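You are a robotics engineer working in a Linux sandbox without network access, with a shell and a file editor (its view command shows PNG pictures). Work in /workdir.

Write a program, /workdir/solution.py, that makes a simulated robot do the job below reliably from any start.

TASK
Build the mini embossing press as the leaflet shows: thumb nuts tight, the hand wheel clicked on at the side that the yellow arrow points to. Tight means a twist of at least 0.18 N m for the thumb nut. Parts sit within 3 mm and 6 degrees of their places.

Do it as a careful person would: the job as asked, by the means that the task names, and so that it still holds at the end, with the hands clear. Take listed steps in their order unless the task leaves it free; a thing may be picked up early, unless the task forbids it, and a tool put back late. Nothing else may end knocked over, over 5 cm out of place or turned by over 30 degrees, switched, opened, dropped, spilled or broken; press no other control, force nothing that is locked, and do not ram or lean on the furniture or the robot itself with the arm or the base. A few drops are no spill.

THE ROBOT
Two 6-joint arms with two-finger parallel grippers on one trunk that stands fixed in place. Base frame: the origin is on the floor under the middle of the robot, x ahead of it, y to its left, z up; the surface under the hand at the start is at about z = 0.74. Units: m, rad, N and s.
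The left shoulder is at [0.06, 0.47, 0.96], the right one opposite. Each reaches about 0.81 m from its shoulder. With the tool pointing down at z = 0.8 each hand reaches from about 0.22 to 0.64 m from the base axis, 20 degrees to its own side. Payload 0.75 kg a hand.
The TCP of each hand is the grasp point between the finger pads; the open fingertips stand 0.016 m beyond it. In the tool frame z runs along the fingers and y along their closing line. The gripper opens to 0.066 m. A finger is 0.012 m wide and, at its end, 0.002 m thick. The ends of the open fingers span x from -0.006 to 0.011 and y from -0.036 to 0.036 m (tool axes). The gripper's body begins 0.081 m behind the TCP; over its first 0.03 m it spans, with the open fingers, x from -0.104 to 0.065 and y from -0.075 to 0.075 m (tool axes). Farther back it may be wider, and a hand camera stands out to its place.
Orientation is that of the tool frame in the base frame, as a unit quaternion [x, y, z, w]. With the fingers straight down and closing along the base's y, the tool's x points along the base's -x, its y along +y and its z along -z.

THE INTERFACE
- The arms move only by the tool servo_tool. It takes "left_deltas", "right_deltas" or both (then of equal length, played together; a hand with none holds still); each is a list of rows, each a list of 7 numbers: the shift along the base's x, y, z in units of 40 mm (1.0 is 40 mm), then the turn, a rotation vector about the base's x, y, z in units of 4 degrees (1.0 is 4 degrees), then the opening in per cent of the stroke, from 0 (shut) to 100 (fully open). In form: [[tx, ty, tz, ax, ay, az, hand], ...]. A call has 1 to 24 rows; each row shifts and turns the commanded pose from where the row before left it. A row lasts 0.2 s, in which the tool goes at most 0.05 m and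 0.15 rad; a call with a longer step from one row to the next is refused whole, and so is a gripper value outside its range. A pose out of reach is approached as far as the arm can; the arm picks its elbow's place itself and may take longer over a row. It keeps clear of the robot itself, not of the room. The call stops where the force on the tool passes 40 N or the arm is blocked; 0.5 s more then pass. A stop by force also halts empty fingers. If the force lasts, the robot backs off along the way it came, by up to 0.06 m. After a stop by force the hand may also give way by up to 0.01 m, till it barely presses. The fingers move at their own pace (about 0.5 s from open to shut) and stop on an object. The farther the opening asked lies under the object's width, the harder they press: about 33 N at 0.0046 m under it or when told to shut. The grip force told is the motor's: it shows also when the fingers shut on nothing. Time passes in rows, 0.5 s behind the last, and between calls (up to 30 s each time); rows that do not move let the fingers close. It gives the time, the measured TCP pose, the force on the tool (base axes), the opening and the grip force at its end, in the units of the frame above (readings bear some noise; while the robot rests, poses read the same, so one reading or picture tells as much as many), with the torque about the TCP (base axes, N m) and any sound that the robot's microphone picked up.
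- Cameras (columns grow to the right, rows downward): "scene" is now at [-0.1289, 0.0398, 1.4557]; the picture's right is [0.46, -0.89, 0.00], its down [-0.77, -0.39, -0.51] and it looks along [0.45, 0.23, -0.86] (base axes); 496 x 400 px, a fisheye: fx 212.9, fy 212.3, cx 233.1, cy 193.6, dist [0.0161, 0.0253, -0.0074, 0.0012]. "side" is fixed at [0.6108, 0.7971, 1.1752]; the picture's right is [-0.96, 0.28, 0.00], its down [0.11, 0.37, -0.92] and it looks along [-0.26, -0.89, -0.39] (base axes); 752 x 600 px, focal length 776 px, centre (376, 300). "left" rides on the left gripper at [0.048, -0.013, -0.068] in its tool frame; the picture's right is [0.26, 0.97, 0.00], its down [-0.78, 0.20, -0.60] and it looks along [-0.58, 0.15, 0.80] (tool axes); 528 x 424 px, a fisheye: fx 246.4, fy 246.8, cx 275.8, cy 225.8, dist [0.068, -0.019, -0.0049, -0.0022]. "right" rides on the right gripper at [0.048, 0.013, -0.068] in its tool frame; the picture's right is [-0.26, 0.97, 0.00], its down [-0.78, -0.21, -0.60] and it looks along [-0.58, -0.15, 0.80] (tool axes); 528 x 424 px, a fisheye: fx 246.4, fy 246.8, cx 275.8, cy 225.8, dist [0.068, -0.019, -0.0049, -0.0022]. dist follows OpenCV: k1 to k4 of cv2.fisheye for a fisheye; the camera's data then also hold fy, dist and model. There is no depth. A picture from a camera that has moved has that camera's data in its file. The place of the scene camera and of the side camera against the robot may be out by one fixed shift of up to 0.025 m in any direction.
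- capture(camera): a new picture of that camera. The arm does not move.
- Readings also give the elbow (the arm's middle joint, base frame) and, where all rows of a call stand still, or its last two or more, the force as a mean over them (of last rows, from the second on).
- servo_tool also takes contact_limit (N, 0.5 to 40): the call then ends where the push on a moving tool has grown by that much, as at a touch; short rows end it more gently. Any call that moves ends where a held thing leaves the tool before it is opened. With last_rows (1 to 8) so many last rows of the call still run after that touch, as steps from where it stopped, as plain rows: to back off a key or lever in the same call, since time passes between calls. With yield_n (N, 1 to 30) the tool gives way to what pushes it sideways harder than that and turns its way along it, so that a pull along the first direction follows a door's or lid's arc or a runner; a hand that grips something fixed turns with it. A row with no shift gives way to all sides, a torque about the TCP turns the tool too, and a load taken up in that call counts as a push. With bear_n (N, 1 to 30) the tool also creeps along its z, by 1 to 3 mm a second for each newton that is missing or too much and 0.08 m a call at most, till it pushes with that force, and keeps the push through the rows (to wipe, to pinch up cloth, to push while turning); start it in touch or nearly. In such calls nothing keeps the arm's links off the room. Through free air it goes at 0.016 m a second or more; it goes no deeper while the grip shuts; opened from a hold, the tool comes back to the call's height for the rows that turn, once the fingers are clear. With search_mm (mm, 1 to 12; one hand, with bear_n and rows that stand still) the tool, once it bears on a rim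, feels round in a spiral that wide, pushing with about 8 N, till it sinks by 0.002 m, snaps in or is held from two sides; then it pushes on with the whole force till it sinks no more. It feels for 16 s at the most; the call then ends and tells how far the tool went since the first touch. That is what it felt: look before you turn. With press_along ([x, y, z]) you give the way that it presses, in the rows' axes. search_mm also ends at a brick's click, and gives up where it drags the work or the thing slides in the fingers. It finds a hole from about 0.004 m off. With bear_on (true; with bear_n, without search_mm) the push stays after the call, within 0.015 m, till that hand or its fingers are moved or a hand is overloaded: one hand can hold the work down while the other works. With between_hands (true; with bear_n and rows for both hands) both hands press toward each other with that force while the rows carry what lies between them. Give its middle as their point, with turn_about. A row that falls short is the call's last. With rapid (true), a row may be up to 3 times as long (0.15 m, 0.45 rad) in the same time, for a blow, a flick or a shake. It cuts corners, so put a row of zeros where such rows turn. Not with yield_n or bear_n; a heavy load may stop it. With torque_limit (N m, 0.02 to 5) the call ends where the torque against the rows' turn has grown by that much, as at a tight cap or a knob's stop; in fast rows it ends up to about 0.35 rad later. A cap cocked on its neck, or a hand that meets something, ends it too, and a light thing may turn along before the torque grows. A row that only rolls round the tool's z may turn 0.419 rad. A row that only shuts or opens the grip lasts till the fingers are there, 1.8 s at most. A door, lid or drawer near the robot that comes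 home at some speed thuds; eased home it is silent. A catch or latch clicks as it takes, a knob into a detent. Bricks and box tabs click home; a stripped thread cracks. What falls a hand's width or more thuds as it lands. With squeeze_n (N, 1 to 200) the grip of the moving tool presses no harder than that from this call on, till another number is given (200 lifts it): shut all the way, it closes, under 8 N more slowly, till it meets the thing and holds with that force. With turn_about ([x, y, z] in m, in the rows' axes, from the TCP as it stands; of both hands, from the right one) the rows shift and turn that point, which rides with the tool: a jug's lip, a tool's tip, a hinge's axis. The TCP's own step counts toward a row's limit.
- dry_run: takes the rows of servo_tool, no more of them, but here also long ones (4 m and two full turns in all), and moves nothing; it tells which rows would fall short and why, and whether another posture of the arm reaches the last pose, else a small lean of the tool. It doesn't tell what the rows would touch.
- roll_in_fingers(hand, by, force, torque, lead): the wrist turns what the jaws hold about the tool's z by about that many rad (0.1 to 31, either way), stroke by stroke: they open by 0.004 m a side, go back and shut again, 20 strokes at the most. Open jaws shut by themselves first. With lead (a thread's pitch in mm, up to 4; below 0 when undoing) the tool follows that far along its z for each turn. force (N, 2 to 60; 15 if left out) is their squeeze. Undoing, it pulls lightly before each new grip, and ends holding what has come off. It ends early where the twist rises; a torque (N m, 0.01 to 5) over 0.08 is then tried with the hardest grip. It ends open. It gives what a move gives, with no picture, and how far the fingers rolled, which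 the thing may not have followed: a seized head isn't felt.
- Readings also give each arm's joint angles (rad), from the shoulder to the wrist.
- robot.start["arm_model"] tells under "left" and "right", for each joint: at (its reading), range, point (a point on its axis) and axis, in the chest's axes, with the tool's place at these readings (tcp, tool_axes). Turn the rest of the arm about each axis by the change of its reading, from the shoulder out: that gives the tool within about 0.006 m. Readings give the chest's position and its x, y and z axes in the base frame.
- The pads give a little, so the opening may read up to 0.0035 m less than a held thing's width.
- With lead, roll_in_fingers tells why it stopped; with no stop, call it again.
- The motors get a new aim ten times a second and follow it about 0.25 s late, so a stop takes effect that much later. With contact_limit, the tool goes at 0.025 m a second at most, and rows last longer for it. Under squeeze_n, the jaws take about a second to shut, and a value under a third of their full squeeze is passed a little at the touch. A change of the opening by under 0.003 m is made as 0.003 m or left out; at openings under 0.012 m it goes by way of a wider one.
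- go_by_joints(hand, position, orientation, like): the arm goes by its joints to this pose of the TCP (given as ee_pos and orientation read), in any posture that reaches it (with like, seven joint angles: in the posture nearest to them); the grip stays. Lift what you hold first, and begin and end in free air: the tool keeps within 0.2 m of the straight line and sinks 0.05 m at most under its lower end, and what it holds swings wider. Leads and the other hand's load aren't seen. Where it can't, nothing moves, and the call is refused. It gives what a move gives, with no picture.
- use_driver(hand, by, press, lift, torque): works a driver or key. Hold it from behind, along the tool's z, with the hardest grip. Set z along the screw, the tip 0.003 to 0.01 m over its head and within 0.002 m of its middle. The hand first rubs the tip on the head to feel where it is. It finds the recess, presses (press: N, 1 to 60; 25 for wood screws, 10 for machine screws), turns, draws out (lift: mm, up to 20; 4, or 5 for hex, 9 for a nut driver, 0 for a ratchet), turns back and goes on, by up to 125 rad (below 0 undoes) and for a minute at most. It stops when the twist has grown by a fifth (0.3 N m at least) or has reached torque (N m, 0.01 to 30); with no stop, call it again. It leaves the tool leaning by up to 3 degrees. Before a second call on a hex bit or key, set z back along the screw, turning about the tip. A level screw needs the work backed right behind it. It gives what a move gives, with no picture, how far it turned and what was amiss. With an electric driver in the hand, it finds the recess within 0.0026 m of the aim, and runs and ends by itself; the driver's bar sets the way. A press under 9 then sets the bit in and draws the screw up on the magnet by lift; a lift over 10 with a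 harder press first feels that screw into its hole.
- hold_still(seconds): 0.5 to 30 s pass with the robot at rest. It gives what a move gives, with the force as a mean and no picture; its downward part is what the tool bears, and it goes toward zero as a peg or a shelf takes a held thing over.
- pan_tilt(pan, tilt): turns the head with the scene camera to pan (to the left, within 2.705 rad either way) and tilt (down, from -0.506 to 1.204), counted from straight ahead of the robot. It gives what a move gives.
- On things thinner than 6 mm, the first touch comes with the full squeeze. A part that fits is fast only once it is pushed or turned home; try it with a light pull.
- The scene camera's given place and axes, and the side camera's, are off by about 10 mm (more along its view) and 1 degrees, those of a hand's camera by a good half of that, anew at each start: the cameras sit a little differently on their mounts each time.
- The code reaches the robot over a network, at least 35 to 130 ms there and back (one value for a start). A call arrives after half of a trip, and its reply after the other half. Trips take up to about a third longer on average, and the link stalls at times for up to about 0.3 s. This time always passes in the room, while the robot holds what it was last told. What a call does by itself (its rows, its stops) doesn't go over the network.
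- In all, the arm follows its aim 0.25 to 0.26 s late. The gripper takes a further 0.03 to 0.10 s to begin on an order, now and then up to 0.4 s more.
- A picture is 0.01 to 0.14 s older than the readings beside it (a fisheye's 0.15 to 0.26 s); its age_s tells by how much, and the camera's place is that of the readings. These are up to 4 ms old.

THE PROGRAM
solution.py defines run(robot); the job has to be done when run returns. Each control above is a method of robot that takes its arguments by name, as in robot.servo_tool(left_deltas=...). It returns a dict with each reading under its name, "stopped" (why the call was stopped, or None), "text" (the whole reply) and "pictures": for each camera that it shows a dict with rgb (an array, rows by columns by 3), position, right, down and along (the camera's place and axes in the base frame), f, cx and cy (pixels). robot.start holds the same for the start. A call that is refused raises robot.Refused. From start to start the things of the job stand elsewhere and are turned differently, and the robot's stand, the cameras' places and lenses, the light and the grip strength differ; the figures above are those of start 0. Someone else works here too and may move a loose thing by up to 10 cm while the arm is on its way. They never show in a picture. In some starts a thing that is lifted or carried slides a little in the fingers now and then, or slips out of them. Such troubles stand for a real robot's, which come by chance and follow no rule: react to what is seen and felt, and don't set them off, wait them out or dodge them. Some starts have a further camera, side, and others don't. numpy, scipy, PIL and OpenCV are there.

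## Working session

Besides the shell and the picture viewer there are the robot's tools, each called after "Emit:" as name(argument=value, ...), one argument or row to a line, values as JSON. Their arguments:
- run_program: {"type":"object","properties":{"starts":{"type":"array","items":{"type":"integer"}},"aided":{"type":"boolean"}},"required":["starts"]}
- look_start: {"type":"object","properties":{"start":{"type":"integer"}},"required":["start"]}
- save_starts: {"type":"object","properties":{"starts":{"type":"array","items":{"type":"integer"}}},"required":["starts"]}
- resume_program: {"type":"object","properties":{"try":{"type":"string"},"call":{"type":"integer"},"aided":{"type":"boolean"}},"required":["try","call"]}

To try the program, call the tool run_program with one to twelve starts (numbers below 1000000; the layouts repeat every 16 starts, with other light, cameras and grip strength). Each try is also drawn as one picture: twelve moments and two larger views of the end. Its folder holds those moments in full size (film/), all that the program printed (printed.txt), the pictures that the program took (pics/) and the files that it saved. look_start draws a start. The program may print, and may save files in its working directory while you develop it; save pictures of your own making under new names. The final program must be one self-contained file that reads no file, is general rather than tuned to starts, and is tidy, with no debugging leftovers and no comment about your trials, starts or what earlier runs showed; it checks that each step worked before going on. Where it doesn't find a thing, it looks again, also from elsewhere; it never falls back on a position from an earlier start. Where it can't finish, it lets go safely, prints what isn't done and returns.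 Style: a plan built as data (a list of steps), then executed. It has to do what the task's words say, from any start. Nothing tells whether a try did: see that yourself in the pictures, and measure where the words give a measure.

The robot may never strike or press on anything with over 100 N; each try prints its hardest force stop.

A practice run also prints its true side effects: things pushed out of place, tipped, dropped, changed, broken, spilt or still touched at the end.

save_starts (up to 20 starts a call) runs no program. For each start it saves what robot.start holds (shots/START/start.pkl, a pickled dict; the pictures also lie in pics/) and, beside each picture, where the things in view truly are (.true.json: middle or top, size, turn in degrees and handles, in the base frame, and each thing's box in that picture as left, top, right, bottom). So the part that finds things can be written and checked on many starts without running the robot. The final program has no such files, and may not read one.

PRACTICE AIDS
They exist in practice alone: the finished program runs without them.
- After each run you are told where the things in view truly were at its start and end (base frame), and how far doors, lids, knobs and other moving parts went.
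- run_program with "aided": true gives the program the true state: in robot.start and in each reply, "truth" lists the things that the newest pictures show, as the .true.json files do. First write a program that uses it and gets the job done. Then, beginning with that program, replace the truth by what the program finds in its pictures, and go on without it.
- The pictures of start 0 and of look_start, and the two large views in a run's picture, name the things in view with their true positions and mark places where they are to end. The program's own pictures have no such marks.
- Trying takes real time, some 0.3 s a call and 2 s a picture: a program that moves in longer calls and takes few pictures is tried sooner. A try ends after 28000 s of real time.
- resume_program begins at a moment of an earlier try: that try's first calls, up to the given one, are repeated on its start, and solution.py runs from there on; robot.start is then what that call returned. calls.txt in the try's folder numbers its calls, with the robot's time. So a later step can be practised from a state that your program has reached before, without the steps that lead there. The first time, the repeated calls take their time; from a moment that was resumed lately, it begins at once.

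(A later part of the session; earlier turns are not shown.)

```bash
cd /workdir && cat src/d_arm.py src/e_hand.py src/f_search.py
```

```text
# ---------------------------------------------------------------- one arm's geometry

TOOL_AT_ZERO = np.array([[0.0, 0, 1], [0, 1, 0], [-1, 0, 0]])
DOWN = np.diag([-1.0, 1, -1])
ERROR_SIGMAS = np.r_[[0.01, 0.01, 0.01, 0.06, 0.06, 0.02], [0.025, 0.025, 0.012], [0.005, 0.005, 0.08],
                     [0.008] * 3, [0.008] * 3]


def about(axis, a):
    """Rotation matrices about a coordinate axis, for an angle or an array of them."""
    a = np.asarray(a, float)
    R = np.zeros(a.shape + (3, 3))
    i, j = (axis + 1) % 3, (axis + 2) % 3
    R[..., axis, axis] = 1
    R[..., i, i] = R[..., j, j] = np.cos(a)
    R[..., j, i] = np.sin(a)
    R[..., i, j] = -np.sin(a)
    return R


def told_pose(reply, hand):
    return pose(reply[hand + "_ee_pos"], Rotation.from_quat(reply[hand + "_orientation"]).as_matrix())


class Arm:
    """Six joints: waist, shoulder, elbow, and a wrist that rolls, pitches and rolls.

    `chain` and `joints` convert between joint angles and the pose that the robot tells.
    `tool` and `solve` do the same for the true pose in the world, using `error`: the joints'
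    offsets, a shift and turn of the arm's foot, and a shift and turn of the camera on its mount.
    These are learnt from the pictures of the survey."""

    size = len(ERROR_SIGMAS)
    info = np.diag(1 / ERROR_SIGMAS ** 2)

    def __init__(self, start, hand):
        model = start["arm_model"][hand]
        used = [i for i, (low, high) in enumerate(model["range"]) if high > low]
        points = np.array(model["point"])[used]
        self.limits = np.array(model["range"])[used]
        self.sense = np.sign(model["axis"][used[0]][2])
        self.shoulder = points[1] + start["chest position"]
        upper = points[2] - points[1]
        self.upper, self.fore = np.linalg.norm(upper), np.linalg.norm(points[4] - points[2])
        self.hand = np.linalg.norm(model["tcp"] - points[4])
        heading = about(2, self.sense * model["at"][used[0]]) @ X
        self.crook = np.arctan2(upper @ heading, upper[2]) - model["at"][used[1]]
        self.side = 1 if hand == "left" else -1
        self.mount = pose(np.array([47.52, -12.56 * self.side, -67.82]) * MM,
                          about(2, (90 - 14.81 * self.side) * DEG) @ about(0, -36.63 * DEG))
        self.error = np.zeros(self.size)
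        self.grey = USUAL_GREY

    def chain(self, q, places=False):
        waist = about(2, self.sense * q[0])
        fore = waist @ about(1, q[1] + q[2] - np.pi / 2)
        rolled = fore @ about(0, self.sense * q[3])
        R = rolled @ about(1, q[4]) @ about(0, self.sense * q[5]) @ TOOL_AT_ZERO
        elbow = self.shoulder + waist @ about(1, q[1] + self.crook) @ Z * self.upper
        wrist = elbow + fore[:, 0] * self.fore
        T = pose(wrist + R[:, 2] * self.hand, R)
        if not places:
            return T
        axes = np.array([Z * self.sense, waist[:, 1], waist[:, 1], fore[:, 0] * self.sense,
                         rolled[:, 1], R[:, 2] * self.sense])
        return T, np.array([self.shoulder, self.shoulder, elbow, wrist, wrist, wrist]), axes

    def jacobian(self, q):
        T, places, axes = self.chain(q, True)
        return np.vstack([cross(axes, T[:3, 3] - places).T, axes.T])

    def joints(self, T):
        """Joint angles for one told pose or many, elbow up and wrist pitched down; NaN out of reach."""
        R = T[..., :3, :3]
        wrist = T[..., :3, 3] - R[..., 2] * self.hand - self.shoulder
        heading = np.arctan2(wrist[..., 1], wrist[..., 0])
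        span = np.linalg.norm(wrist, axis=-1)
        with np.errstate(invalid="ignore"):
            lift = np.arccos((span ** 2 + self.upper ** 2 - self.fore ** 2) / (2 * span * self.upper))
            bend = np.arccos((span ** 2 - self.upper ** 2 - self.fore ** 2) / (2 * self.upper * self.fore))
        lean = np.arccos(wrist[..., 2] / span) - lift
        fore = about(2, heading) @ about(1, lean + bend - np.pi / 2)
        W = np.swapaxes(fore, -1, -2) @ R @ TOOL_AT_ZERO.T
        return np.stack([self.sense * heading, lean - self.crook, bend + self.crook,
                         self.sense * np.arctan2(W[..., 1, 0], -W[..., 2, 0]),
                         np.arccos(np.clip(W[..., 0, 0], -1, 1)),
                         self.sense * np.arctan2(W[..., 0, 1], W[..., 0, 2])], -1)

    def foot(self, error):
        R = rot(error[9:12])
        return pose(self.shoulder + error[6:9] - R @ self.shoulder, R)

    def tool(self, q, error=None):
        error = self.error if error is None else error
        return self.foot(error) @ self.chain(q + error[:6])

    def solve(self, T):
        return self.joints(inv(self.foot(self.error)) @ T) - self.error[:6]

    def eye(self, error=None):
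        """The camera's pose in the tool's frame."""
        return nudged(self.mount, (self.error if error is None else error)[12:])

    def camera(self, q, error=None):
        return self.tool(q, error) @ self.eye(error)

    def comfort(self, q):
        """How far (rad) the joints are from their stops, a straight elbow and a straight wrist."""
        room = np.minimum(q - self.limits[:, 0], self.limits[:, 1] - q).min(-1)
        room = np.minimum(room, np.minimum(q[..., 2] - self.crook - 0.35, q[..., 4] - 0.2))
        return np.nan_to_num(np.minimum(room, 1.75 - np.abs(q[..., 3])), nan=-1)

    def sway(self, q):
        """How the camera's pose changes with `error`."""
        foot = self.foot(self.error)
        _, places, axes = self.chain(q + self.error[:6], True)
        places, axes, at = apply(foot, places), axes @ foot[:3, :3].T, self.camera(q)[:3, 3]
        J = np.zeros((6, self.size))
        J[:, :6] = np.vstack([cross(axes, at - places).T, axes.T])
        J[:, 6:12] = np.eye(6)
        J[:3, 9:12] = cross(np.eye(3), at - places[0]).T
        J[:3, 12:15] = J[3:, 15:] = self.tool(q)[:3, :3]
        return J

    def tie(self):
        return self.error, [(self, np.eye(self.size))]

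    def move(self, step):
        self.error = self.error + step
# ---------------------------------------------------------------- driving one arm

DEAD_BAND = np.array([2.0, 14.0, 5.5, 2.5, 3.5, 2.5]) * 1e-3
RECOIL = np.array([10.0, 6, 9, 21, 9, 19]) * 1e-3
STIFFNESS = np.array([45.0, 265, 227, 10, 37, 10])
SAG = 0.045
OPEN = 66 * MM
ROW_SHIFT, ROW_TURN = 0.048, 0.145
MIRROR = np.diag([1.0, -1, 1, 1])


def eased(rows):
    """Shares of a way at the end of each row, for a move that would take that many rows at full speed."""
    speeds = np.r_[0.5, np.ones(int(rows)), 0.6, 0.25]
    return np.cumsum(speeds) / speeds.sum()


class Bulk:
    """Several bodies taken as one, to tell clearances."""

    def __init__(self, bodies):
        self.solids = Solids.joined([body.solids() for body in bodies])
        self.points = np.concatenate([body.hull() for body in bodies])
        self.girth = np.concatenate([body.shape.girth for body in bodies])

    def clearance(self, other, T, limit):
        """The gap between this bulk and another placed at T, at most limit."""
        return min(self.solids.distance(apply(T, other.points), other.girth, limit),
                   other.solids.distance(apply(inv(T), self.points), self.girth, limit))


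class Hand(Arm):
    """An arm with its gripper, and what has been asked of them.

    `q` is where the joints are and `want` where they should be. The motors are sent to `aim`,
    which leads `want` by the sag and by `slack`, the part of the friction's dead band taken up."""

    def __init__(self, start, name):
        super().__init__(start, name)
        self.name = name
        self.bias, self.snaps = np.zeros(6), 0
        self.read(start)
        self.want = self.q
        self.slack = np.zeros(6)
        self.aim = self.q - self.sag(self.q)
        self.opening = OPEN
        self.load = None
        self.grasp = self.width = None

    def read(self, reply):
        self.told = told_pose(reply, self.name)
        self.q = self.joints(nudged(self.told, self.bias))
        self.gap = reply[self.name + "_finger_gap"]
        self.twist = np.array(reply[self.name + "_moment"])

    def reread(self, q):
        """Take over the posture that comes with a picture, and learn from it the bias of the other readings."""
        self.snaps += 1
        self.bias += (between(self.told, self.chain(q)) - self.bias) / min(self.snaps, 12)
        self.want, self.q = self.want + q - self.q, q
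        self.carry()

    @property
    def T(self):
        return self.tool(self.q)

    def carry(self):
        if self.load:
            self.load.put(self.T @ self.grasp)

    def gripper(self, T, gap):
        """The two fingers and the palm, with the tool at T."""
        out = pose(Y * gap / 2)
        return [Body("finger", T @ out), Body("finger", T @ MIRROR @ out),
                Body("palm", T if self.side > 0 else T @ MIRROR)]

    @functools.lru_cache(None)
    def bulk(self, gap):
        return Bulk(self.gripper(np.eye(4), gap))

    def forearm(self, q):
        """The forearm's pose."""
        _, places, axes = self.chain(q + self.error[:6], True)
        along = axes[3] * self.sense
        return self.foot(self.error) @ pose(places[3], np.c_[along, axes[1], cross(along, axes[1])])

    def bodies(self):
        return self.gripper(self.T, self.gap) + [Body("forearm", self.forearm(self.q))]

    def sag(self, q):
        reach = np.linalg.norm((self.chain(q)[:3, 3] - self.shoulder)[:2])
        return np.array([0, SAG * reach, 0, 0, 0, 0])

    def rows_to(self, aim):
        """Rows that take the command to these joint angles."""
        step = between(self.chain(self.aim), self.chain(aim))
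        self.aim = aim
        count = int(max(np.linalg.norm(step[:3]) / ROW_SHIFT, np.linalg.norm(step[3:]) / ROW_TURN)) + 1
        row = np.r_[step[:3] / 0.04, step[3:] / (4 * DEG)] / count
        return [row.tolist() + [float(100 * np.clip(self.opening / OPEN, 0, 1))]] * count

    def rows(self, path):
        """Rows that lead the joints along the path, crossing the dead band where a joint turns back."""
        rows = []
        for q in path:
            step = q - self.want
            slack = np.where(np.abs(step) > 2e-4, np.sign(step) * DEAD_BAND, self.slack)
            rows += self.rows_to(self.aim + step + slack - self.slack - self.sag(q) + self.sag(self.want))
            self.want, self.slack = q, slack
        return rows

    def easing(self):
        """Rows that take all strain off the joints without moving them."""
        aim = self.aim + self.q - self.want - self.slack
        self.want, self.slack = self.q, np.zeros(6)
        start = self.aim
        return [row for share in eased(np.abs(aim - start).max() / 0.03) for row in self.rows_to(start + (aim - start) * share)]

    def forget_aim(self):
        """After a stop the robot commands the pose that it has."""
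        self.want, self.slack, self.aim = self.q, np.zeros(6), self.q

    def give(self, q, force, torque=(0, 0, 0)):
        """How far the joints must be asked beyond q for the tool to push and twist that hard."""
        return self.jacobian(q).T @ np.r_[force, torque] / STIFFNESS

    def trim(self, miss, lever, tolerance):
        """The joint step that best makes up for a small miss of the point at `lever` from the TCP.
        A joint that would have to turn back is used only if that is worth its uncertain dead band."""
        J = self.jacobian(self.q + self.error[:6])
        J[:3] += cross(J[3:].T, lever).T
        J, miss = J / tolerance[:, None], miss / tolerance
        best, least = np.zeros(6), miss @ miss
        for used in itertools.product((0, 1), repeat=5):
            K = J * np.r_[1, used]
            step = np.linalg.solve(K.T @ K + np.eye(6) / 0.03 ** 2, K.T @ miss)
            doubt = (0.15 * np.abs(np.sign(step) * DEAD_BAND - self.slack) + 3e-4) * (step != 0)
            cost = ((J @ step - miss) ** 2).sum() + ((J * doubt) ** 2).sum()
            if cost < least:
                best, least = step, cost
        return best

    def swing(self, start, end, shift=0.034, turn=0.12):
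        """A path from one posture to another, straight in joint space and gentle at its ends."""
        marks = [self.chain(start + (end - start) * t) for t in np.linspace(0, 1, 7)]
        moves = np.array([apart(a, b) for a, b in zip(marks, marks[1:])])
        return [start + (end - start) * t for t in eased((moves / [shift, turn]).max() * 6)]

    def line(self, start, end, shift=0.008, turn=0.06):
        """A path of the true tool from one pose to another, straight in space."""
        step = between(start, end)
        rows = max(np.linalg.norm(step[:3]) / shift, np.linalg.norm(step[3:]) / turn)
        return list(self.solve(np.array([nudged(start, step * t) for t in eased(rows)])))

    def swoop(self, start, end):
        """A path by way of one pose to another. Every joint is drawn back at the first,
        so that friction holds them all alike at the second."""
        first, last = self.solve(start), self.solve(end)
        recoil = np.sign(last - first + 5e-4) * RECOIL
        return self.line(self.tool(self.want), start, 12 * MM) \
            + [first - recoil * share for share in (1, 1, 0.6, 0.25)] + self.line(start, end, 3 * MM)

    def leaning(self, x, y, z, heading, tilt):
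        """Poses whose camera looks along `heading` and whose fingers lean away from the shoulder."""
        x, y, z, heading, tilt = np.broadcast_arrays(x, y, z, heading, tilt)
        out = np.arctan2(y - self.shoulder[1], x - self.shoulder[0])
        T = np.tile(np.eye(4), x.shape + (1, 1))
        T[..., :3, :3] = about(2, out) @ about(1, -tilt) @ about(2, heading - out) @ DOWN
        T[..., :3, 3] = np.stack([x, y, z], -1)
        return T
# ---------------------------------------------------------------- finding things in pictures

UPRIGHT = np.eye(3)
ON_SIDE, ON_END = about(0, np.pi / 2), about(1, np.pi / 2)
# For each kind: the ways it may lie, each with the turns (degrees) to try about the vertical.
HALF_TURN, FULL_TURN = range(0, 180, 30), range(0, 360, 30)
POSTURES = dict(
    base=[(UPRIGHT, range(0, 180, 20))],
    board=[(UPRIGHT, range(0, 180, 6))],
    leaflet=[(about(1, 29 * DEG), range(-30, 31, 10))],
    frame=[(UPRIGHT, HALF_TURN), (ON_SIDE, FULL_TURN)],
    bridge=[(UPRIGHT, HALF_TURN), (about(1, 0.3), FULL_TURN), (about(1, 0.6), FULL_TURN), (about(0, 0.25), FULL_TURN)],
    bed=[(UPRIGHT, range(0, 180, 22))],
    wheel=[(UPRIGHT, FULL_TURN), (ON_SIDE, [0]), (ON_SIDE.T, [0])],
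    nut=[(UPRIGHT, [0]), (ON_SIDE, HALF_TURN)],
    block=[(UPRIGHT, HALF_TURN), (ON_SIDE, HALF_TURN), (ON_END, HALF_TURN)],
    rubber=[(UPRIGHT, range(0, 180, 20))],
    steel=[(UPRIGHT, range(0, 360, 20))],
)
CELL = 4 * MM
SURE = 0.55
# Things that look much the same when turned about by a half turn, and the y of the point they turn about.
NEAR_TWINS = dict(base=0, steel=0, wheel=-18 * MM)


def ground(low, high, z):
    """A level lattice of points."""
    axes = np.arange(low[0], high[0], CELL), np.arange(low[1], high[1], CELL), [z]
    return np.stack(np.meshgrid(*axes, indexing="ij"), -1)[:, :, 0]


def lying(kind, R, place):
    """The pose of a part that lies on the board with this rotation, its middle over this place."""
    shape = SHAPES[kind]
    lowest = (shape.hull @ R[2] - shape.girth).min()
    level = TABLE_TOP if kind in ("board", "leaflet") else BOARD_TOP
    return pose(np.r_[(place - R @ shape.middle)[:2], level - lowest], R)


def agreement(views, lattice, colour, known):
    """How well the views agree that each point has this colour."""
    points = lattice.reshape(-1, 3)
    votes, voters = np.full(len(points), 0.05 * np.log(0.1)), np.full(len(points), 0.05)
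    for view in views:
        weight = view.sees(points, known) / (1 + (np.linalg.norm(points - view.T[:3, 3], axis=1) / 0.35) ** 2)
        votes += weight * np.log(0.1 + 0.9 * view.chance(view.project(points), COLOURS.index(colour)))
        voters += weight
    return np.exp(votes / voters).reshape(lattice.shape[:2])


def guesses_at(kind, views, low, high, known, count):
    """The poses in which a part would best fill the space that has its colour, and no more than that."""
    shape = SHAPES[kind]
    rotations = [about(2, turn * DEG) @ R for R, turns in POSTURES[kind] for turn in turns]
    standing = Body(kind, lying(kind, rotations[0], Z))
    top = standing.T[2, 3] if kind == "base" else standing.hull()[:, 2].max()
    lattices = [ground(low, high, BOARD_TOP + share * (top - BOARD_TOP)) for share in (0.2, 0.5, 0.8)]
    slices = [agreement(views, lattice, shape.colour, known) for lattice in lattices]
    half = (int(shape.reach / CELL) + 3) * CELL
    scores = []
    for R in rotations:
        solids = shape.convex.moved(lying(kind, R, np.zeros(3)), 1.5 * MM if kind != "leaflet" else CELL)
        cuts = [solids.contain(ground([-half] * 2, [half + CELL / 2] * 2, lattice[0, 0, 2])) for lattice in lattices]
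        cores = np.array(cuts, float)
        rims = np.array([cv2.dilate(core, np.ones((7, 7))) for core in cores]) - cores
        kernels = cores / cores.sum() - 0.7 * rims / rims.sum()
        scores.append(sum(cv2.filter2D(cut, -1, kernel) for cut, kernel in zip(slices, kernels)))
    scores, guesses = np.array(scores), []
    info = np.diag(1 / np.array([0.02, 0.02, 0.008, 0.2, 0.2, 0.5]) ** 2)
    while len(guesses) < count and scores.max() > 0.05:
        k, i, j = np.unravel_index(scores.argmax(), scores.shape)
        guesses.append(Body(kind, lying(kind, rotations[k], lattices[0][i, j]), info))
        near = np.linalg.norm(lattices[0] - lattices[0][i, j], axis=-1) < 0.6 * shape.reach
        scores[:, near] *= 0.9
        scores[k, near] = 0
    return guesses


def clearest(views, body, known, count):
    """The views that show most of a body."""
    def shown(view):
        return view.sees(body.hull()[::5], known).sum() / np.linalg.norm(view.T[:3, 3] - body.middle()) ** 2
    return [view for view in sorted(views, key=shown, reverse=True)[:count] if shown(view) > 0]


def confirm(body, views, known):
    """Fit a guess to the pictures, and tell how well it matches them."""
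    views = clearest(views, body, known, 4)
    wide = np.clip(body.shape.reach / MM / 4, 6, 20)
    for reaches in ((wide, wide * 0.7, 4), (wide * 0.7, 4, 3, 2)):
        quality = match(fit(views, [body], [body], reaches, known)) if views else 0
        if quality < SURE / 2:
            break
    return quality


def right_way_round(body, views, known):
    if body.kind not in NEAR_TWINS:
        return body
    twin = Body(body.kind, body.T @ pose(2 * Y * NEAR_TWINS[body.kind], about(2, np.pi)))
    rivals = body.loosen(5 * MM, 0.1), twin.loosen(5 * MM, 0.1)
    views = clearest(views, body, known, 8)
    return max(rivals, key=lambda rival: match(fit(views, [rival], [rival], (4, 3, 2), known)))


def find(kind, count, views, low, high, known):
    """Up to `count` things of a kind within an area, besides those known."""
    found = []
    while len(found) < count:
        guesses = guesses_at(kind, views, low, high, known + found, 14)
        tried = [(confirm(guess, views, known + found), guess) for guess in guesses]
        quality, body = max(tried, key=lambda pair: pair[0], default=(0, None))
        if quality < SURE:
            break
        found.append(right_way_round(body, views, known + found))
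    return found
```

```bash
cd /workdir && cat src/g_cell.py src/h_survey.py
```

```text
# ---------------------------------------------------------------- moving and looking

class Trouble(Exception):
    """Something did not go as it should."""


ROOM = 18 * MM
LIFTS = [np.array([0, shoulder, elbow, 0, pitch, 0]) for shoulder, elbow, pitch in
         ((0, 0, 0), (-0.15, 0, 0.15), (-0.4, 0.3, 0.1), (-0.3, 0, 0.3), (-0.7, 0.5, 0.2))]


class Lookouts:
    """The poses, well above everything on the table, from which one hand may take a picture."""

    def __init__(self, hand, view):
        self.hand, self.view = hand, view
        self.tools = hand.leaning(*np.meshgrid(
            np.arange(0.25, 0.63, 0.04), hand.side * np.arange(-0.14, 0.57, 0.04), (0.925, 0.975),
            np.arange(0, 360, 30) * DEG, np.array([0, 15, 30, 42]) * DEG)).reshape(-1, 4, 4)
        self.update(np.inf)

    def update(self, farthest):
        """Keep those that the arm reaches as now calibrated, and map the part of the picture between the fingers."""
        hand, view = self.hand, self.view
        q = hand.solve(self.tools)
        usable = (hand.comfort(q) > 0.1) & (self.tools[:, 0, 3] < farthest)
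        self.q, self.cameras = q[usable], self.tools[usable] @ hand.eye()
        rows, columns = np.nonzero(view.valid)
        ends = apply(hand.eye(), view.rays(np.c_[columns, rows]))
        fingers = Solids.joined([finger.solids(4 * MM) for finger in hand.gripper(np.eye(4), OPEN)[:2]])
        free = np.zeros(view.valid.shape, np.uint8)
        free[rows, columns] = fingers.hit(hand.eye()[:3, 3], ends) > 1
        self.margin = cv2.distanceTransform(free, cv2.DIST_L2, 5) / view.focal[0]

    def sight(self, points):
        """For each lookout and point: how far off it is, and by what angle it is clear of fingers and frame."""
        local = (points - self.cameras[:, None, :3, 3]) @ self.cameras[:, :3, :3]
        return np.linalg.norm(local, axis=-1), self.margin[self.view.cell(self.view.pixels(local))]

    def varied(self, centre, radius, farthest, count, taken):
        """Postures that all show a ball, as unlike each other and those already taken as can be."""
        distance, margin = (v[:, 0] for v in self.sight(centre[None]))
        spare = np.minimum(margin - radius / distance, 2 * (farthest - distance))
        q = self.q[spare >= min(0, np.sort(spare)[-8 * count])]
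        scale, chosen = np.array([2, 1.5, 1.5, 1.5, 1.5, 0.6]), []
        for _ in range(count):
            others = np.array(taken + chosen or [q.mean(0)])
            chosen.append(q[np.linalg.norm((q[:, None] - others) * scale, axis=2).min(1).argmax()])
        return chosen


class Cell:
    """The robot, and what it knows of the things before it."""

    def __init__(self, robot):
        self.robot = robot
        self.hands = [Hand(robot.start, name) for name in HANDS]
        self.lookouts = {hand: Lookouts(hand, View(robot.start["pictures"][hand.name])) for hand in self.hands}
        self.furniture = Body("furniture", np.eye(4))
        self.things = []

    def other(self, hand):
        return self.hands[hand is self.hands[0]]

    def command(self, tool, **arguments):
        reply = getattr(self.robot, tool)(**arguments)
        for hand in self.hands:
            hand.read(reply)
            hand.carry()
        return reply

    def play(self, rows, still=1, **options):
        """Send each hand its rows. Returns the last reply; a stop raises Trouble."""
        count = max(map(len, rows.values())) + still
        rows = {hand.name + "_deltas": own + [[0] * 6 + own[-1][6:]] * (count - len(own))
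                for hand, own in rows.items()}
        for first in range(0, count, 24):
            reply = self.command("servo_tool", **{name: own[first:first + 24] for name, own in rows.items()}, **options)
            if reply["stopped"]:
                for hand in self.hands:
                    if hand.name + "_deltas" in rows:
                        hand.forget_aim()
                raise Trouble(reply["stopped"])
        return reply

    def lead(self, hand, path, still=1):
        """Lead an arm along a path of joint angles."""
        if not np.isfinite(path).all():
            raise Trouble("out of reach")
        return self.play({hand: hand.rows(path)}, still)

    def follow(self, hand, path, still=1):
        """The same for a free arm, which has no strain in it wherever it ends."""
        self.lead(hand, path, still)
        hand.want = hand.q

    def slide(self, hand, T, speed=0.012):
        self.follow(hand, hand.line(hand.T, T, speed))

    def set_fingers(self, hand, opening):
        hand.opening = opening
        self.play({hand: hand.rows_to(hand.aim)})

    def obstacles(self, hand=None, but=()):
        """Everything that stands about, with the other arm if a hand is given."""
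        arm = self.other(hand).bodies() if hand else []
        return Bulk([body for body in [self.furniture] + self.things + arm if body not in but])

    def route(self, hand, goal):
        """A path to a posture that keeps clear of everything, or None."""
        load = [Body(hand.load.kind, hand.grasp)] if hand.load else []
        world = self.obstacles(hand, [hand.load])
        gripper, forearm = Bulk(hand.gripper(np.eye(4), max(hand.gap, hand.opening)) + load), \
            Bulk([Body("forearm", np.eye(4))])

        def room(q):
            return min(world.clearance(gripper, hand.tool(q), ROOM), world.clearance(forearm, hand.forearm(q), ROOM))

        ends = [(hand.tool(q)[:3, 3], room(q)) for q in (hand.q, goal)]

        def clear(q):
            place = hand.tool(q)[:3, 3]
            wanted = min(ROOM, *(gap - 2 * MM + 0.15 * np.linalg.norm((place - end)[:2]) for end, gap in ends))
            return room(q) >= wanted and (hand.comfort(q) > min(0, hand.comfort(hand.q)) - 0.1)

        @functools.lru_cache(None)
        def passable(a, b):
            return all(clear(q) for q in hand.swing(np.array(a), np.array(b), 0.015, 0.1))

        def exits(q):
            T = hand.tool(q)
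            firsts = [q] + [hand.solve(U) for U in (shifted(T, 0.05 * Z), shifted(T, 0.09 * Z), backed(T, 0.06))]
            return [[q, first, first + up] for first in firsts if np.isfinite(first).all() for up in LIFTS]

        def length(marks):
            legs = np.linalg.norm(np.diff(marks, axis=0), axis=1)
            return legs.sum() + 0.1 * np.count_nonzero(legs)

        for marks in sorted((out + back[::-1] for out in exits(hand.q) for back in exits(goal)), key=length):
            legs = [(a, b) for a, b in zip(marks, marks[1:]) if (a != b).any()]
            if all(passable(tuple(a), tuple(b)) for a, b in sorted(legs, key=lambda leg: length(leg))):
                return [q for a, b in legs for q in hand.swing(a, b)] or [goal]
        return None

    def travel(self, hand, goal):
        """Go to a posture, after sending the other arm home if it is in the way."""
        path = self.route(hand, goal) if np.isfinite(goal).all() else None
        if path is None and np.isfinite(goal).all():
            self.park(self.other(hand))
            path = self.route(hand, goal)
        if path is None:
            raise Trouble("no clear way for the " + hand.name + " arm")
        self.follow(hand, path, 2)

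    def park(self, hand):
        home = hand.solve(hand.leaning(0.33, 0.38 * hand.side, 1.0, -0.4 * hand.side, 0))
        path = self.route(hand, home) if np.abs(hand.q - home).max() > 0.1 else None
        if path:
            self.follow(hand, path, 0)

    def snap(self, hand):
        view = View(self.robot.capture(camera=hand.name)["pictures"][hand.name], hand)
        hand.reread(view.q)
        view.gap, view.beside = hand.gap, [body.solids() for body in self.other(hand).bodies()[:3]]
        self.mask_fingers(view, 1 * MM)
        return view

    def mask_fingers(self, view, margin):
        view.hiders = view.beside + [finger.solids(margin)
                                     for finger in view.arm.gripper(view.arm.tool(view.q), view.gap)[:2]]

    def tour(self, hand, postures):
        """Take a picture in each of these postures, nearest first."""
        views, postures = [], list(postures)
        while postures:
            goal = postures.pop(int(np.abs(np.array(postures) - hand.q).max(1).argmin()))
            try:
                self.travel(hand, goal)
            except Trouble:
                continue
            views.append(self.snap(hand))
        return views
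# ---------------------------------------------------------------- the first survey

KIT = dict(leaflet=1, frame=2, bed=2, bridge=1, wheel=1, nut=4, block=2, rubber=1, steel=1)
TABLE_LOW, TABLE_HIGH = np.array([0.2, -0.62]), np.array([0.72, 0.62])
LEVEL = np.diag(1 / np.array([0.05, 0.05, 1e-5, 1e-5, 1e-5, 0.2]) ** 2)


def levelled(T, z):
    return pose([*T[:2, 3], z], about(2, np.arctan2(T[1, 0], T[0, 0])))


class Survey(Cell):
    """Finds the things on the table, and with them how the arms and their cameras truly stand."""

    def glimpse_base(self):
        """Where the head camera roughly sees the base."""
        for pan in (0, 0.35, -0.35):
            self.command("pan_tilt", pan=pan, tilt=0.9)
            view = View(self.robot.capture(camera="scene")["pictures"]["scene"])
            for guess in guesses_at("base", [view], TABLE_LOW, TABLE_HIGH, [], 1):
                return guess.T[:3, 3]
        raise Trouble("the base is not in sight")

    def balance(self, views, place):
        """Take each camera's colours against the grey of the board round the base."""
        points = ground(place - 0.17, place + 0.17, BOARD_TOP).reshape(-1, 3)
        for hand in self.hands:
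            own = [view for view in views if view.arm is hand]
            rgb = np.concatenate([view.smooth[view.cell(view.project(points[view.sees(points)]))] for view in own])
            hand.grey = np.median(rgb[(np.abs(tones(rgb, USUAL_GREY)) < [0.25, 0.15, 0.6]).all(1)], 0)
            for view in own:
                view.sort_colours(hand.grey)

    def adjust(self, views, bodies, reaches):
        """Fit arms, views and bodies together. The first body stays level at its height."""
        for reach in reaches:
            for body in bodies:
                body.loosen(10 * MM, 0.2)
            bodies[0].info = LEVEL
            sightings = fit(views, bodies, self.hands + views + bodies, [reach], self.things)
            for view in views:
                self.mask_fingers(view, 1 * MM)
        return sightings

    def calibrate(self, place):
        """Look at the base from many sides until both arms' errors are known. Returns the pictures."""
        views, sights = [], {}
        for _ in range(3):
            for hand in self.hands:
                if sum(view.arm is hand for view in sights) < 4:
                    self.park(self.other(hand))
                    taken = [view.q for view in views if view.arm is hand]
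                    views += self.tour(hand, self.lookouts[hand].varied(place + 0.02 * Z, 0.12, 0.33, 7, taken))
            self.balance(views, place)
            for view in views:
                self.mask_fingers(view, 5 * MM)
                for seen in find("base", 1, [view], place - 0.17, place + 0.17, []) if view not in sights else []:
                    sights[view] = seen.T
        if any(sum(view.arm is hand for view in sights) < 2 for hand in self.hands):
            raise Trouble("a hand camera does not find the base")
        poses = list(sights.values())
        base = Body("base", levelled(min(poses, key=lambda T: sum(apart(T, U)[0] for U in poses)), BOARD_TOP + 16 * MM))
        self.things = [base]
        for view, T in sights.items():
            T = min(T, T @ pose(R=about(2, np.pi)), key=lambda U: apart(U, base.T)[1])
            view.T = base.T @ inv(T) @ view.T
        for shift, turn in ((20 * MM, 5 * DEG), (3 * MM, 1 * DEG), (0.2 * MM, 0.05 * DEG)):
            for view in sights:
                view.info = sigmas(shift, turn)
            self.adjust(list(sights), [base], [4])
        for view in views:
            view.T = view.arm.camera(view.q)
        self.adjust(views, [base], [8, 5, 3, 2])
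        self.things = [right_way_round(base, views, [])]
        return views

    def cover(self, low, high, views, wanted):
        """More pictures, until every spot of an area has been in about that many from near by."""
        points = ground(low, high, BOARD_TOP + 0.02)[::10, ::10].reshape(-1, 3)

        def worth(distance):
            return np.clip((0.42 - distance) / 0.14, 0, 1)

        lack = wanted - sum(view.sees(points) * worth(np.linalg.norm(points - view.T[:3, 3], axis=1)) for view in views)
        offers, chosen = {}, {hand: [] for hand in self.hands}
        for hand, lookouts in self.lookouts.items():
            distance, margin = lookouts.sight(points)
            offers[hand] = worth(distance) * (margin > 0.08)
        for _ in range(14):
            gains = {hand: offer @ np.maximum(lack, 0) ** 2 for hand, offer in offers.items()}
            hand = max(gains, key=lambda hand: gains[hand].max())
            if gains[hand].max() < 0.05 * len(points):
                break
            best, cameras = gains[hand].argmax(), self.lookouts[hand].cameras[:, :3, 3]
            chosen[hand].append(self.lookouts[hand].q[best])
            lack = lack - offers[hand][best]
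            offers[hand][np.linalg.norm(cameras - cameras[best], axis=1) < 0.07] = 0
        return [view for hand, postures in chosen.items() for view in self.tour(hand, postures)]

    def known(self, kind):
        return [thing for thing in self.things if thing.kind == kind]

    def survey(self):
        for hand in self.hands:
            self.park(hand)
        place = self.glimpse_base()
        for lookouts in self.lookouts.values():
            lookouts.update(place[0] + 0.07)
        views = self.calibrate(place)
        self.base = self.things[0]
        place = self.base.T[:3, 3]
        for lookouts in self.lookouts.values():
            lookouts.update(place[0] + 0.07)
        self.low, self.high = place[:2] - [0.24, 0.43], place[:2] + [0.19, 0.43]
        for wanted in (2.5, 4, 5.5):
            views += self.cover(self.low, self.high, views, wanted)
            if not self.known("board"):
                for board in find("board", 1, views, self.low - 0.05, self.high + 0.05, self.things):
                    board.T = levelled(board.T, BOARD_TOP)
                    board.T = board.T @ pose(R=about(2, np.pi * (board.T[0, 0] < 0)))
                    self.things.insert(0, board)
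                    self.adjust(views, self.things, [6, 4, 2])
                    self.things.append(Body("cradles", board.T))
                    self.things[-1].ride(board)
            for kind, count in KIT.items():
                beyond = 0.3 * X[:2] * (kind == "leaflet")
                self.things += find(kind, count - len(self.known(kind)), views, self.low + beyond,
                                    self.high + beyond, [thing for thing in self.things if thing.kind != "board"])
            self.adjust(views, [thing for thing in self.things if not thing.carrier], [4, 3, 2, 2])
            if self.known("board") and all(len(self.known(kind)) == count for kind, count in KIT.items()):
                break
        for lookouts in self.lookouts.values():
            lookouts.update(place[0] + 0.1)
        return views
```

```bash
cd /workdir && cat src/i_grips.py src/j_handle.py
```

```text
# ---------------------------------------------------------------- ways to hold the parts

PAD_MIDDLE = 3.5 * MM


def turns(axis, count, flip=None):
    """Poses turned evenly about an axis, and each of them also turned over about `flip`."""
    poses = [pose(R=R) for R in about(axis, np.arange(count) * 2 * np.pi / count)]
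    return np.array(poses + [T @ pose(R=about(flip, np.pi)) for T in poses if flip is not None])


class Grips:
    """The ways to pinch one kind of part. Each site gives the point between the pads, the axis
    along which they close, the width there, how far beyond the TCP that point is held (all in mm)
    and a cost. The fingers may come from all round that axis."""

    def __init__(self, symmetries, *sites, middle=PAD_MIDDLE):
        self.symmetries = symmetries
        rows = []
        for centre, across, width, depth, cost in sites:
            first = X if across is Z else Z
            for side, turn in itertools.product(SIDES, np.arange(0, 360, 6) * DEG):
                ahead = rot(across * turn) @ first
                R = np.c_[cross(side * across, ahead), side * across, ahead]
                rows.append((pose(np.array(centre) * MM - R @ [middle, 0, depth * MM], R), width * MM, cost))
        self.tools, self.widths, self.costs = (np.array(column) for column in zip(*rows))

    def nearest(self, T, like):
        """Of the poses in which the part looks as it does at T, the one nearest to `like`."""
        twins = T @ self.symmetries
        return twins[np.einsum("sij,ij->s", twins[:, :3, :3], like[:3, :3]).argmax()]


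GRIPS = dict(
    base=Grips(turns(2, 2), ((49, 0, 10), X, 40, 9, 0), ((65, 0, 10), Y, 8, 9, 1.5)),
    frame=Grips(turns(2, 2), ((19, 0, 62), Y, 18.2, 8, 0), ((21, 0, 69), Y, 18.2, 10, 0.1),
                ((21.7, 0, 73), X, 30.5, 11, 0.8), *(((21.7, y, 45), X, 30.5, 11, 0.8) for y in (-2, 2))),
    bed=Grips(turns(2, 2), ((0, 0, 25), Y, 52, 8, 0), ((12, 0, 26), Y, 52, 9, 0.1), ((20, 0, 28), Y, 52, 10, 0.2),
              ((0, 0, 28), X, 58, 10, 0.3), ((0, 10, 29), X, 58, 10, 0.4), ((0, 17, 29), X, 58, 10, 0.5),
              ((0, 0, 18), Z, 35.7, 8, 0.3)),
    block=Grips(turns(2, 2, 1), ((0, 0, 2), Y, 23.9, 10, 0), ((0, 0, 0), Y, 23.9, 11, 0.05),
                ((0, 0, 0), Z, 24.5, 11, 0.1), ((0, 10.5, 2), X, 20.6, 10, 0.4),
                ((0, 0, 2), unit([10.3, 12, 0]), 31.2, 10, 0.8)),
    rubber=Grips(turns(1, 36, 2), *(((0, y, 0), X, 32, 11, cost) for y, cost in ((0, 0), (12, 0.15), (22, 0.4)))),
    steel=Grips(turns(1, 36), ((0, -1, 0), X, 32, 10.5, 0)),
    bridge=Grips(turns(2, 2), ((0, 0, 20), X, 13.2, 10, 0), ((0, 0, 21), Y, 29.8, 10, 0.1)),
    nut=Grips(turns(2, 18, 0), ((0, 0, 0), X, 25.4, 12, 0), middle=0),
    wheel=Grips(turns(1, 24), ((0, -18, 0), X, 53.4, 9, 0), ((0, -18, 18), Y, 19.9, 9, 0.2)),
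)
ROLLERS = ("rubber", "steel")
PLAYS = np.array([8, 5.5, 3.5]) * MM
BACK_OFF = 45 * MM
HOP_COST = 0.8
GRIPPER_CORNERS = np.array([(-1, 0, 16), (9.5, 0, 16), (-114, 0, -95), (62, 0, -72)]) * MM


class Spot:
    """One pose of a part, where it comes from or goes to by `lift`, with the cost of every way to
    hold it there: by hand, symmetry and grip. Clearances are checked only when a way is wanted."""

    def __init__(self, cell, part, T, lift=25 * MM * Z):
        self.cell, self.part, self.T, self.lift = cell, part, T, lift
        self.grips = GRIPS[part.kind]
        self.tools = T @ self.grips.symmetries[:, None] @ self.grips.tools
        self.cost = np.full((2,) + self.tools.shape[:2], np.inf)
        self.openings, self.world = {}, None
        lowest = (self.tools[..., 2, :3] @ GRIPPER_CORNERS.T).min(-1) + self.tools[..., 2, 3] \
            - np.abs(self.tools[..., 2, 1]) * self.grips.widths / 2
        above = (self.tools[..., 2, 2] < -0.2) & (lowest > min(BOARD_TOP, apply(T, part.shape.hull)[:, 2].min()) + MM)
        tools = self.tools[above]
        lifted = tools + pose(lift) - np.eye(4)
        for cost, hand in zip(self.cost, cell.hands):
            comfort = np.minimum(hand.comfort(hand.solve(tools)), hand.comfort(hand.solve(lifted)))
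            strain = np.exp(-np.maximum(comfort, 0) / 0.12) + 0.3 * np.arccos(-tools[:, 2, 2].clip(-1, 1)) ** 2
            cost[above] = np.where(comfort > 0.03, strain, np.inf)
        self.charge(self.grips.costs / 2)

    def charge(self, extra):
        """Add to the cost of each way."""
        self.cost += extra
        self.least = self.cost.min(1)
        return self

    def room(self, hand, tool, width):
        """The clearance of the gripper as it comes and goes, and the opening that gives most of it."""
        if self.world is None:
            others = [body for body in [self.cell.furniture] + self.cell.things
                      if body is not self.part and not (body.kind == "cradles" and self.part.kind in ROLLERS)]
            self.world = Bulk(others), Bulk(others + [Body(self.part.kind, self.T)])

        def along(world, opening, way):
            gripper, gap = hand.bulk(opening), PLAYS[0]
            for share in (0, 0.15, 0.35, 0.6, 1):
                gap = gap if gap < MM else min(gap, world.clearance(gripper, shifted(tool, way * share), gap))
            return gap

        best, widest = 0, None
        carrying = along(self.world[0], width, self.lift)
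        for play in PLAYS:
            opening = min(width + 2 * play, OPEN)
            gap = best < min(play, carrying) and along(self.world[1], opening, -tool[:3, 2] * BACK_OFF)
            if gap > best:
                best, widest = gap, opening
        return min(best, carrying), widest

    def way(self, h, g):
        """The cheapest way with this hand and grip that has room, if any has."""
        while True:
            way = h, self.cost[h, :, g].argmin(), g
            if np.isinf(self.cost[way]) or way in self.openings:
                return way
            gap, self.openings[way] = self.room(self.cell.hands[h], self.tools[way[1:]], self.grips.widths[g])
            self.cost[way] += (2.5 * MM / gap) ** 2 - 0.1 if gap > 1.3 * MM else np.inf
            self.least[h, g] = self.cost[h, :, g].min()
            if np.isfinite(self.cost[way]):
                return way


class Hop:
    """One hand takes a part at one spot and puts it down at another. `take` and `leave`
    are the tool's poses in the part's frame there, which differ by a symmetry at most."""

    def __init__(self, source, target, h, g):
        self.source, self.target = source, target
        self.hand, self.width = source.cell.hands[h], source.grips.widths[g]
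        ways = [(spot, spot.way(h, g)) for spot in (source, target)]
        self.cost = sum(spot.cost[way] for spot, way in ways)
        self.take, self.leave = (inv(spot.T) @ spot.tools[way[1:]] for spot, way in ways)
        self.take_opening, self.leave_opening = (spot.openings.get(way) for spot, way in ways)


def cheapest_chain(stages, budget):
    """Cheap hops through one spot of each stage, and their cost; none if that exceeds the budget."""
    best, patience = None, 30
    for _ in range(1500):
        tables = [np.array([spot.least.ravel() for spot in stage]) for stage in stages]
        holding = [tables[0]]
        for table in tables[1:-1]:
            holding.append(table + (table + holding[-1].min(0)).min(1, keepdims=True) + HOP_COST)
        total = tables[-1] + holding[-1].min(0)
        if not patience or total.min() > budget - 0.02:
            break
        chain, to = [], total.min(1).argmin()
        for n in range(len(stages) - 2, -1, -1):
            since, way = np.unravel_index((holding[n] + tables[n + 1][to]).argmin(), holding[n].shape)
            chain.insert(0, Hop(stages[n][since], stages[n + 1][to], *divmod(way, tables[0].shape[1] // 2)))
            to = since
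        cost = sum(hop.cost + HOP_COST for hop in chain) - HOP_COST
        if cost < budget:
            best, budget = chain, cost
        patience -= cost < budget + 1.5
    return best, budget


def resting_spots(cell, part, kept_free=()):
    """Free places on the board where the part can be set down to be taken afresh."""
    board, = cell.known("board")
    reach = np.linalg.norm((part.shape.hull - part.shape.middle)[:, :2], axis=1).max()
    places = apply(board.T, ground([-0.15 + reach, -0.32 + reach], [0.15 - reach, 0.32 - reach], 0)[::2, ::2].reshape(-1, 3))
    others = [thing for thing in [*cell.things, *kept_free] if thing not in (board, part)]
    free = cKDTree(np.concatenate([thing.hull() for thing in others])[:, :2]).query(places[:, :2])[0] - reach
    for thing in others:
        free[thing.solids().contain(places + 5 * MM * Z)] = 0
    far = np.max([np.linalg.norm(places - hand.shoulder, axis=1) for hand in cell.hands], 0)
    merit, spots = np.where(free > 12 * MM, np.minimum(free, 0.04) - 0.15 * far, -np.inf), []
    for _ in range(5):
        if np.isfinite(merit.max()):
            place = places[merit.argmax()]
            merit[np.linalg.norm(places - place, axis=1) < 0.08] = -np.inf
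            spots += [Spot(cell, part, lying(part.kind, about(2, turn * DEG) @ R, place))
                      for R, angles in RESTS[part.kind] for turn in angles]
    return spots


RESTS = dict(POSTURES, bridge=POSTURES["bridge"][:1], nut=POSTURES["nut"][:1], wheel=POSTURES["wheel"][1:])


def plan_hops(cell, targets):
    """How best to bring a part to one of these spots: straight there, or by way of one or two rests."""
    best, cost = None, 9.0
    ends = {}
    for spot in targets:
        ends.setdefault(spot.part, ([Spot(cell, spot.part, spot.part.T)], []))[1].append(spot)
    rests = {}
    for stops, part in itertools.product(range(3), ends):
        if cost > stops * (HOP_COST + 0.4) + 0.6:
            if stops and part not in rests:
                rests[part] = resting_spots(cell, part)
            source, target = ends[part]
            if not stops or rests[part]:
                chain, cost = cheapest_chain([source] + [rests.get(part)] * stops + [target], cost)
                best = chain or best
    return best, cost
# ---------------------------------------------------------------- taking and setting down

class Missing(Trouble):
    """A part is not where it was thought to be."""


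SEEN = 0.45
ROUGH = np.r_[1.3 * MM, 1.3 * MM, 1.3 * MM, 1.5 * DEG, 1.5 * DEG, 1.5 * DEG]


class Handler(Survey):
    """Takes parts up and sets them down."""

    def miss(self, hand, goal, point):
        """The shift at a point, and the turn, that would take the tool to the goal."""
        motion = goal @ inv(hand.T)
        return np.r_[apply(motion, point) - point, rotvec(motion[:3, :3])]

    def bring(self, hand, goal, point=None, tolerance=ROUGH, tries=3):
        """Move the tool straight to a pose near by, and trim it by the readings."""
        point = goal[:3, 3] if point is None else point
        if (np.abs(self.miss(hand, goal, point)) > 3 * ROUGH).any():
            self.slide(hand, goal)
        for _ in range(tries):
            miss = self.miss(hand, goal, point)
            note("   trim", miss[:3] / MM, miss[3:] / DEG)
            if (np.abs(miss) <= tolerance).all():
                break
            step = hand.trim(miss, point - hand.T[:3, 3], tolerance)
            self.follow(hand, [hand.want + step * share for share in eased(1)], 2)

    def lean(self, hand, goal, speed, still=2):
        """Lead the tool straight to a pose that it may not get to, keeping count of the strain."""
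        self.lead(hand, hand.line(hand.tool(hand.want), goal, speed), still)

    def locate(self, views, part, shift, turn, reaches=(14, 9, 5, 3, 2)):
        """Fit a part to new pictures. Tells how well it matches them, and leaves it as it was if badly."""
        before = part.T
        quality = match(fit(views, [part.loosen(shift, turn)], [part], reaches, self.things))
        note("  locate", part.kind, round(quality, 2), between(before, part.T)[:3] / MM, between(before, part.T)[3:] / DEG)
        if quality < SEEN:
            part.T = before
        return quality

    def check_load(self, hand):
        """See how the part lies between the fingers."""
        if abs(hand.gap - hand.width + 1.5 * MM) > 5 * MM \
                or self.locate([self.snap(hand)], hand.load, 2 * MM, 4 * DEG) < SEEN:
            raise Missing("the " + hand.load.kind + " is not properly in the hand")
        hand.grasp = inv(hand.T) @ hand.load.T

    def pinch(self, hop):
        """Close the fingers on a part, correcting the way to it by pictures."""
        hand, part = hop.hand, hop.source.part
        hand.opening = hop.take_opening
        self.travel(hand, hand.solve(backed(part.T @ hop.take, BACK_OFF)))
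        for back, doubt in ((32 * MM, 4 * MM), (0, 1 * MM)):
            if self.locate([self.snap(hand)], part, doubt, 3 * DEG) < SEEN:
                raise Missing("the " + part.kind + " is not where it was")
            self.bring(hand, backed(part.T @ hop.take, back))
        self.set_fingers(hand, 0)
        note("  gap", hand.gap / MM, hop.width / MM)
        hand.want = hand.q

    def take(self, hop):
        hand = hop.hand
        self.pinch(hop)
        hand.load, hand.width, hand.grasp = hop.source.part, hop.width, inv(hop.leave)
        self.slide(hand, shifted(hand.T, hop.source.lift + 8 * MM * Z))
        self.check_load(hand)

    def let_go(self, hand, opening):
        """Take the strain off the arm, open the fingers and draw them back."""
        self.play({hand: hand.easing()}, 0)
        hand.load = None
        self.set_fingers(hand, opening)
        hand.want = hand.q
        self.slide(hand, backed(hand.T, BACK_OFF))

    def set_down(self, hop):
        hand, part, spot = hop.hand, hop.source.part, hop.target
        self.travel(hand, hand.solve(shifted(spot.T, spot.lift) @ inv(hand.grasp)))
        self.check_load(hand)
        self.bring(hand, shifted(spot.T, 4 * MM * Z) @ inv(hand.grasp))
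        self.lean(hand, shifted(spot.T, -2 * MM * Z) @ inv(hand.grasp), 3 * MM)
        self.let_go(hand, hop.leave_opening)
        if self.locate([self.snap(hand)], part, 3 * MM, 5 * DEG) < SEEN:
            raise Missing("the " + part.kind + " did not stay where it was put")
```

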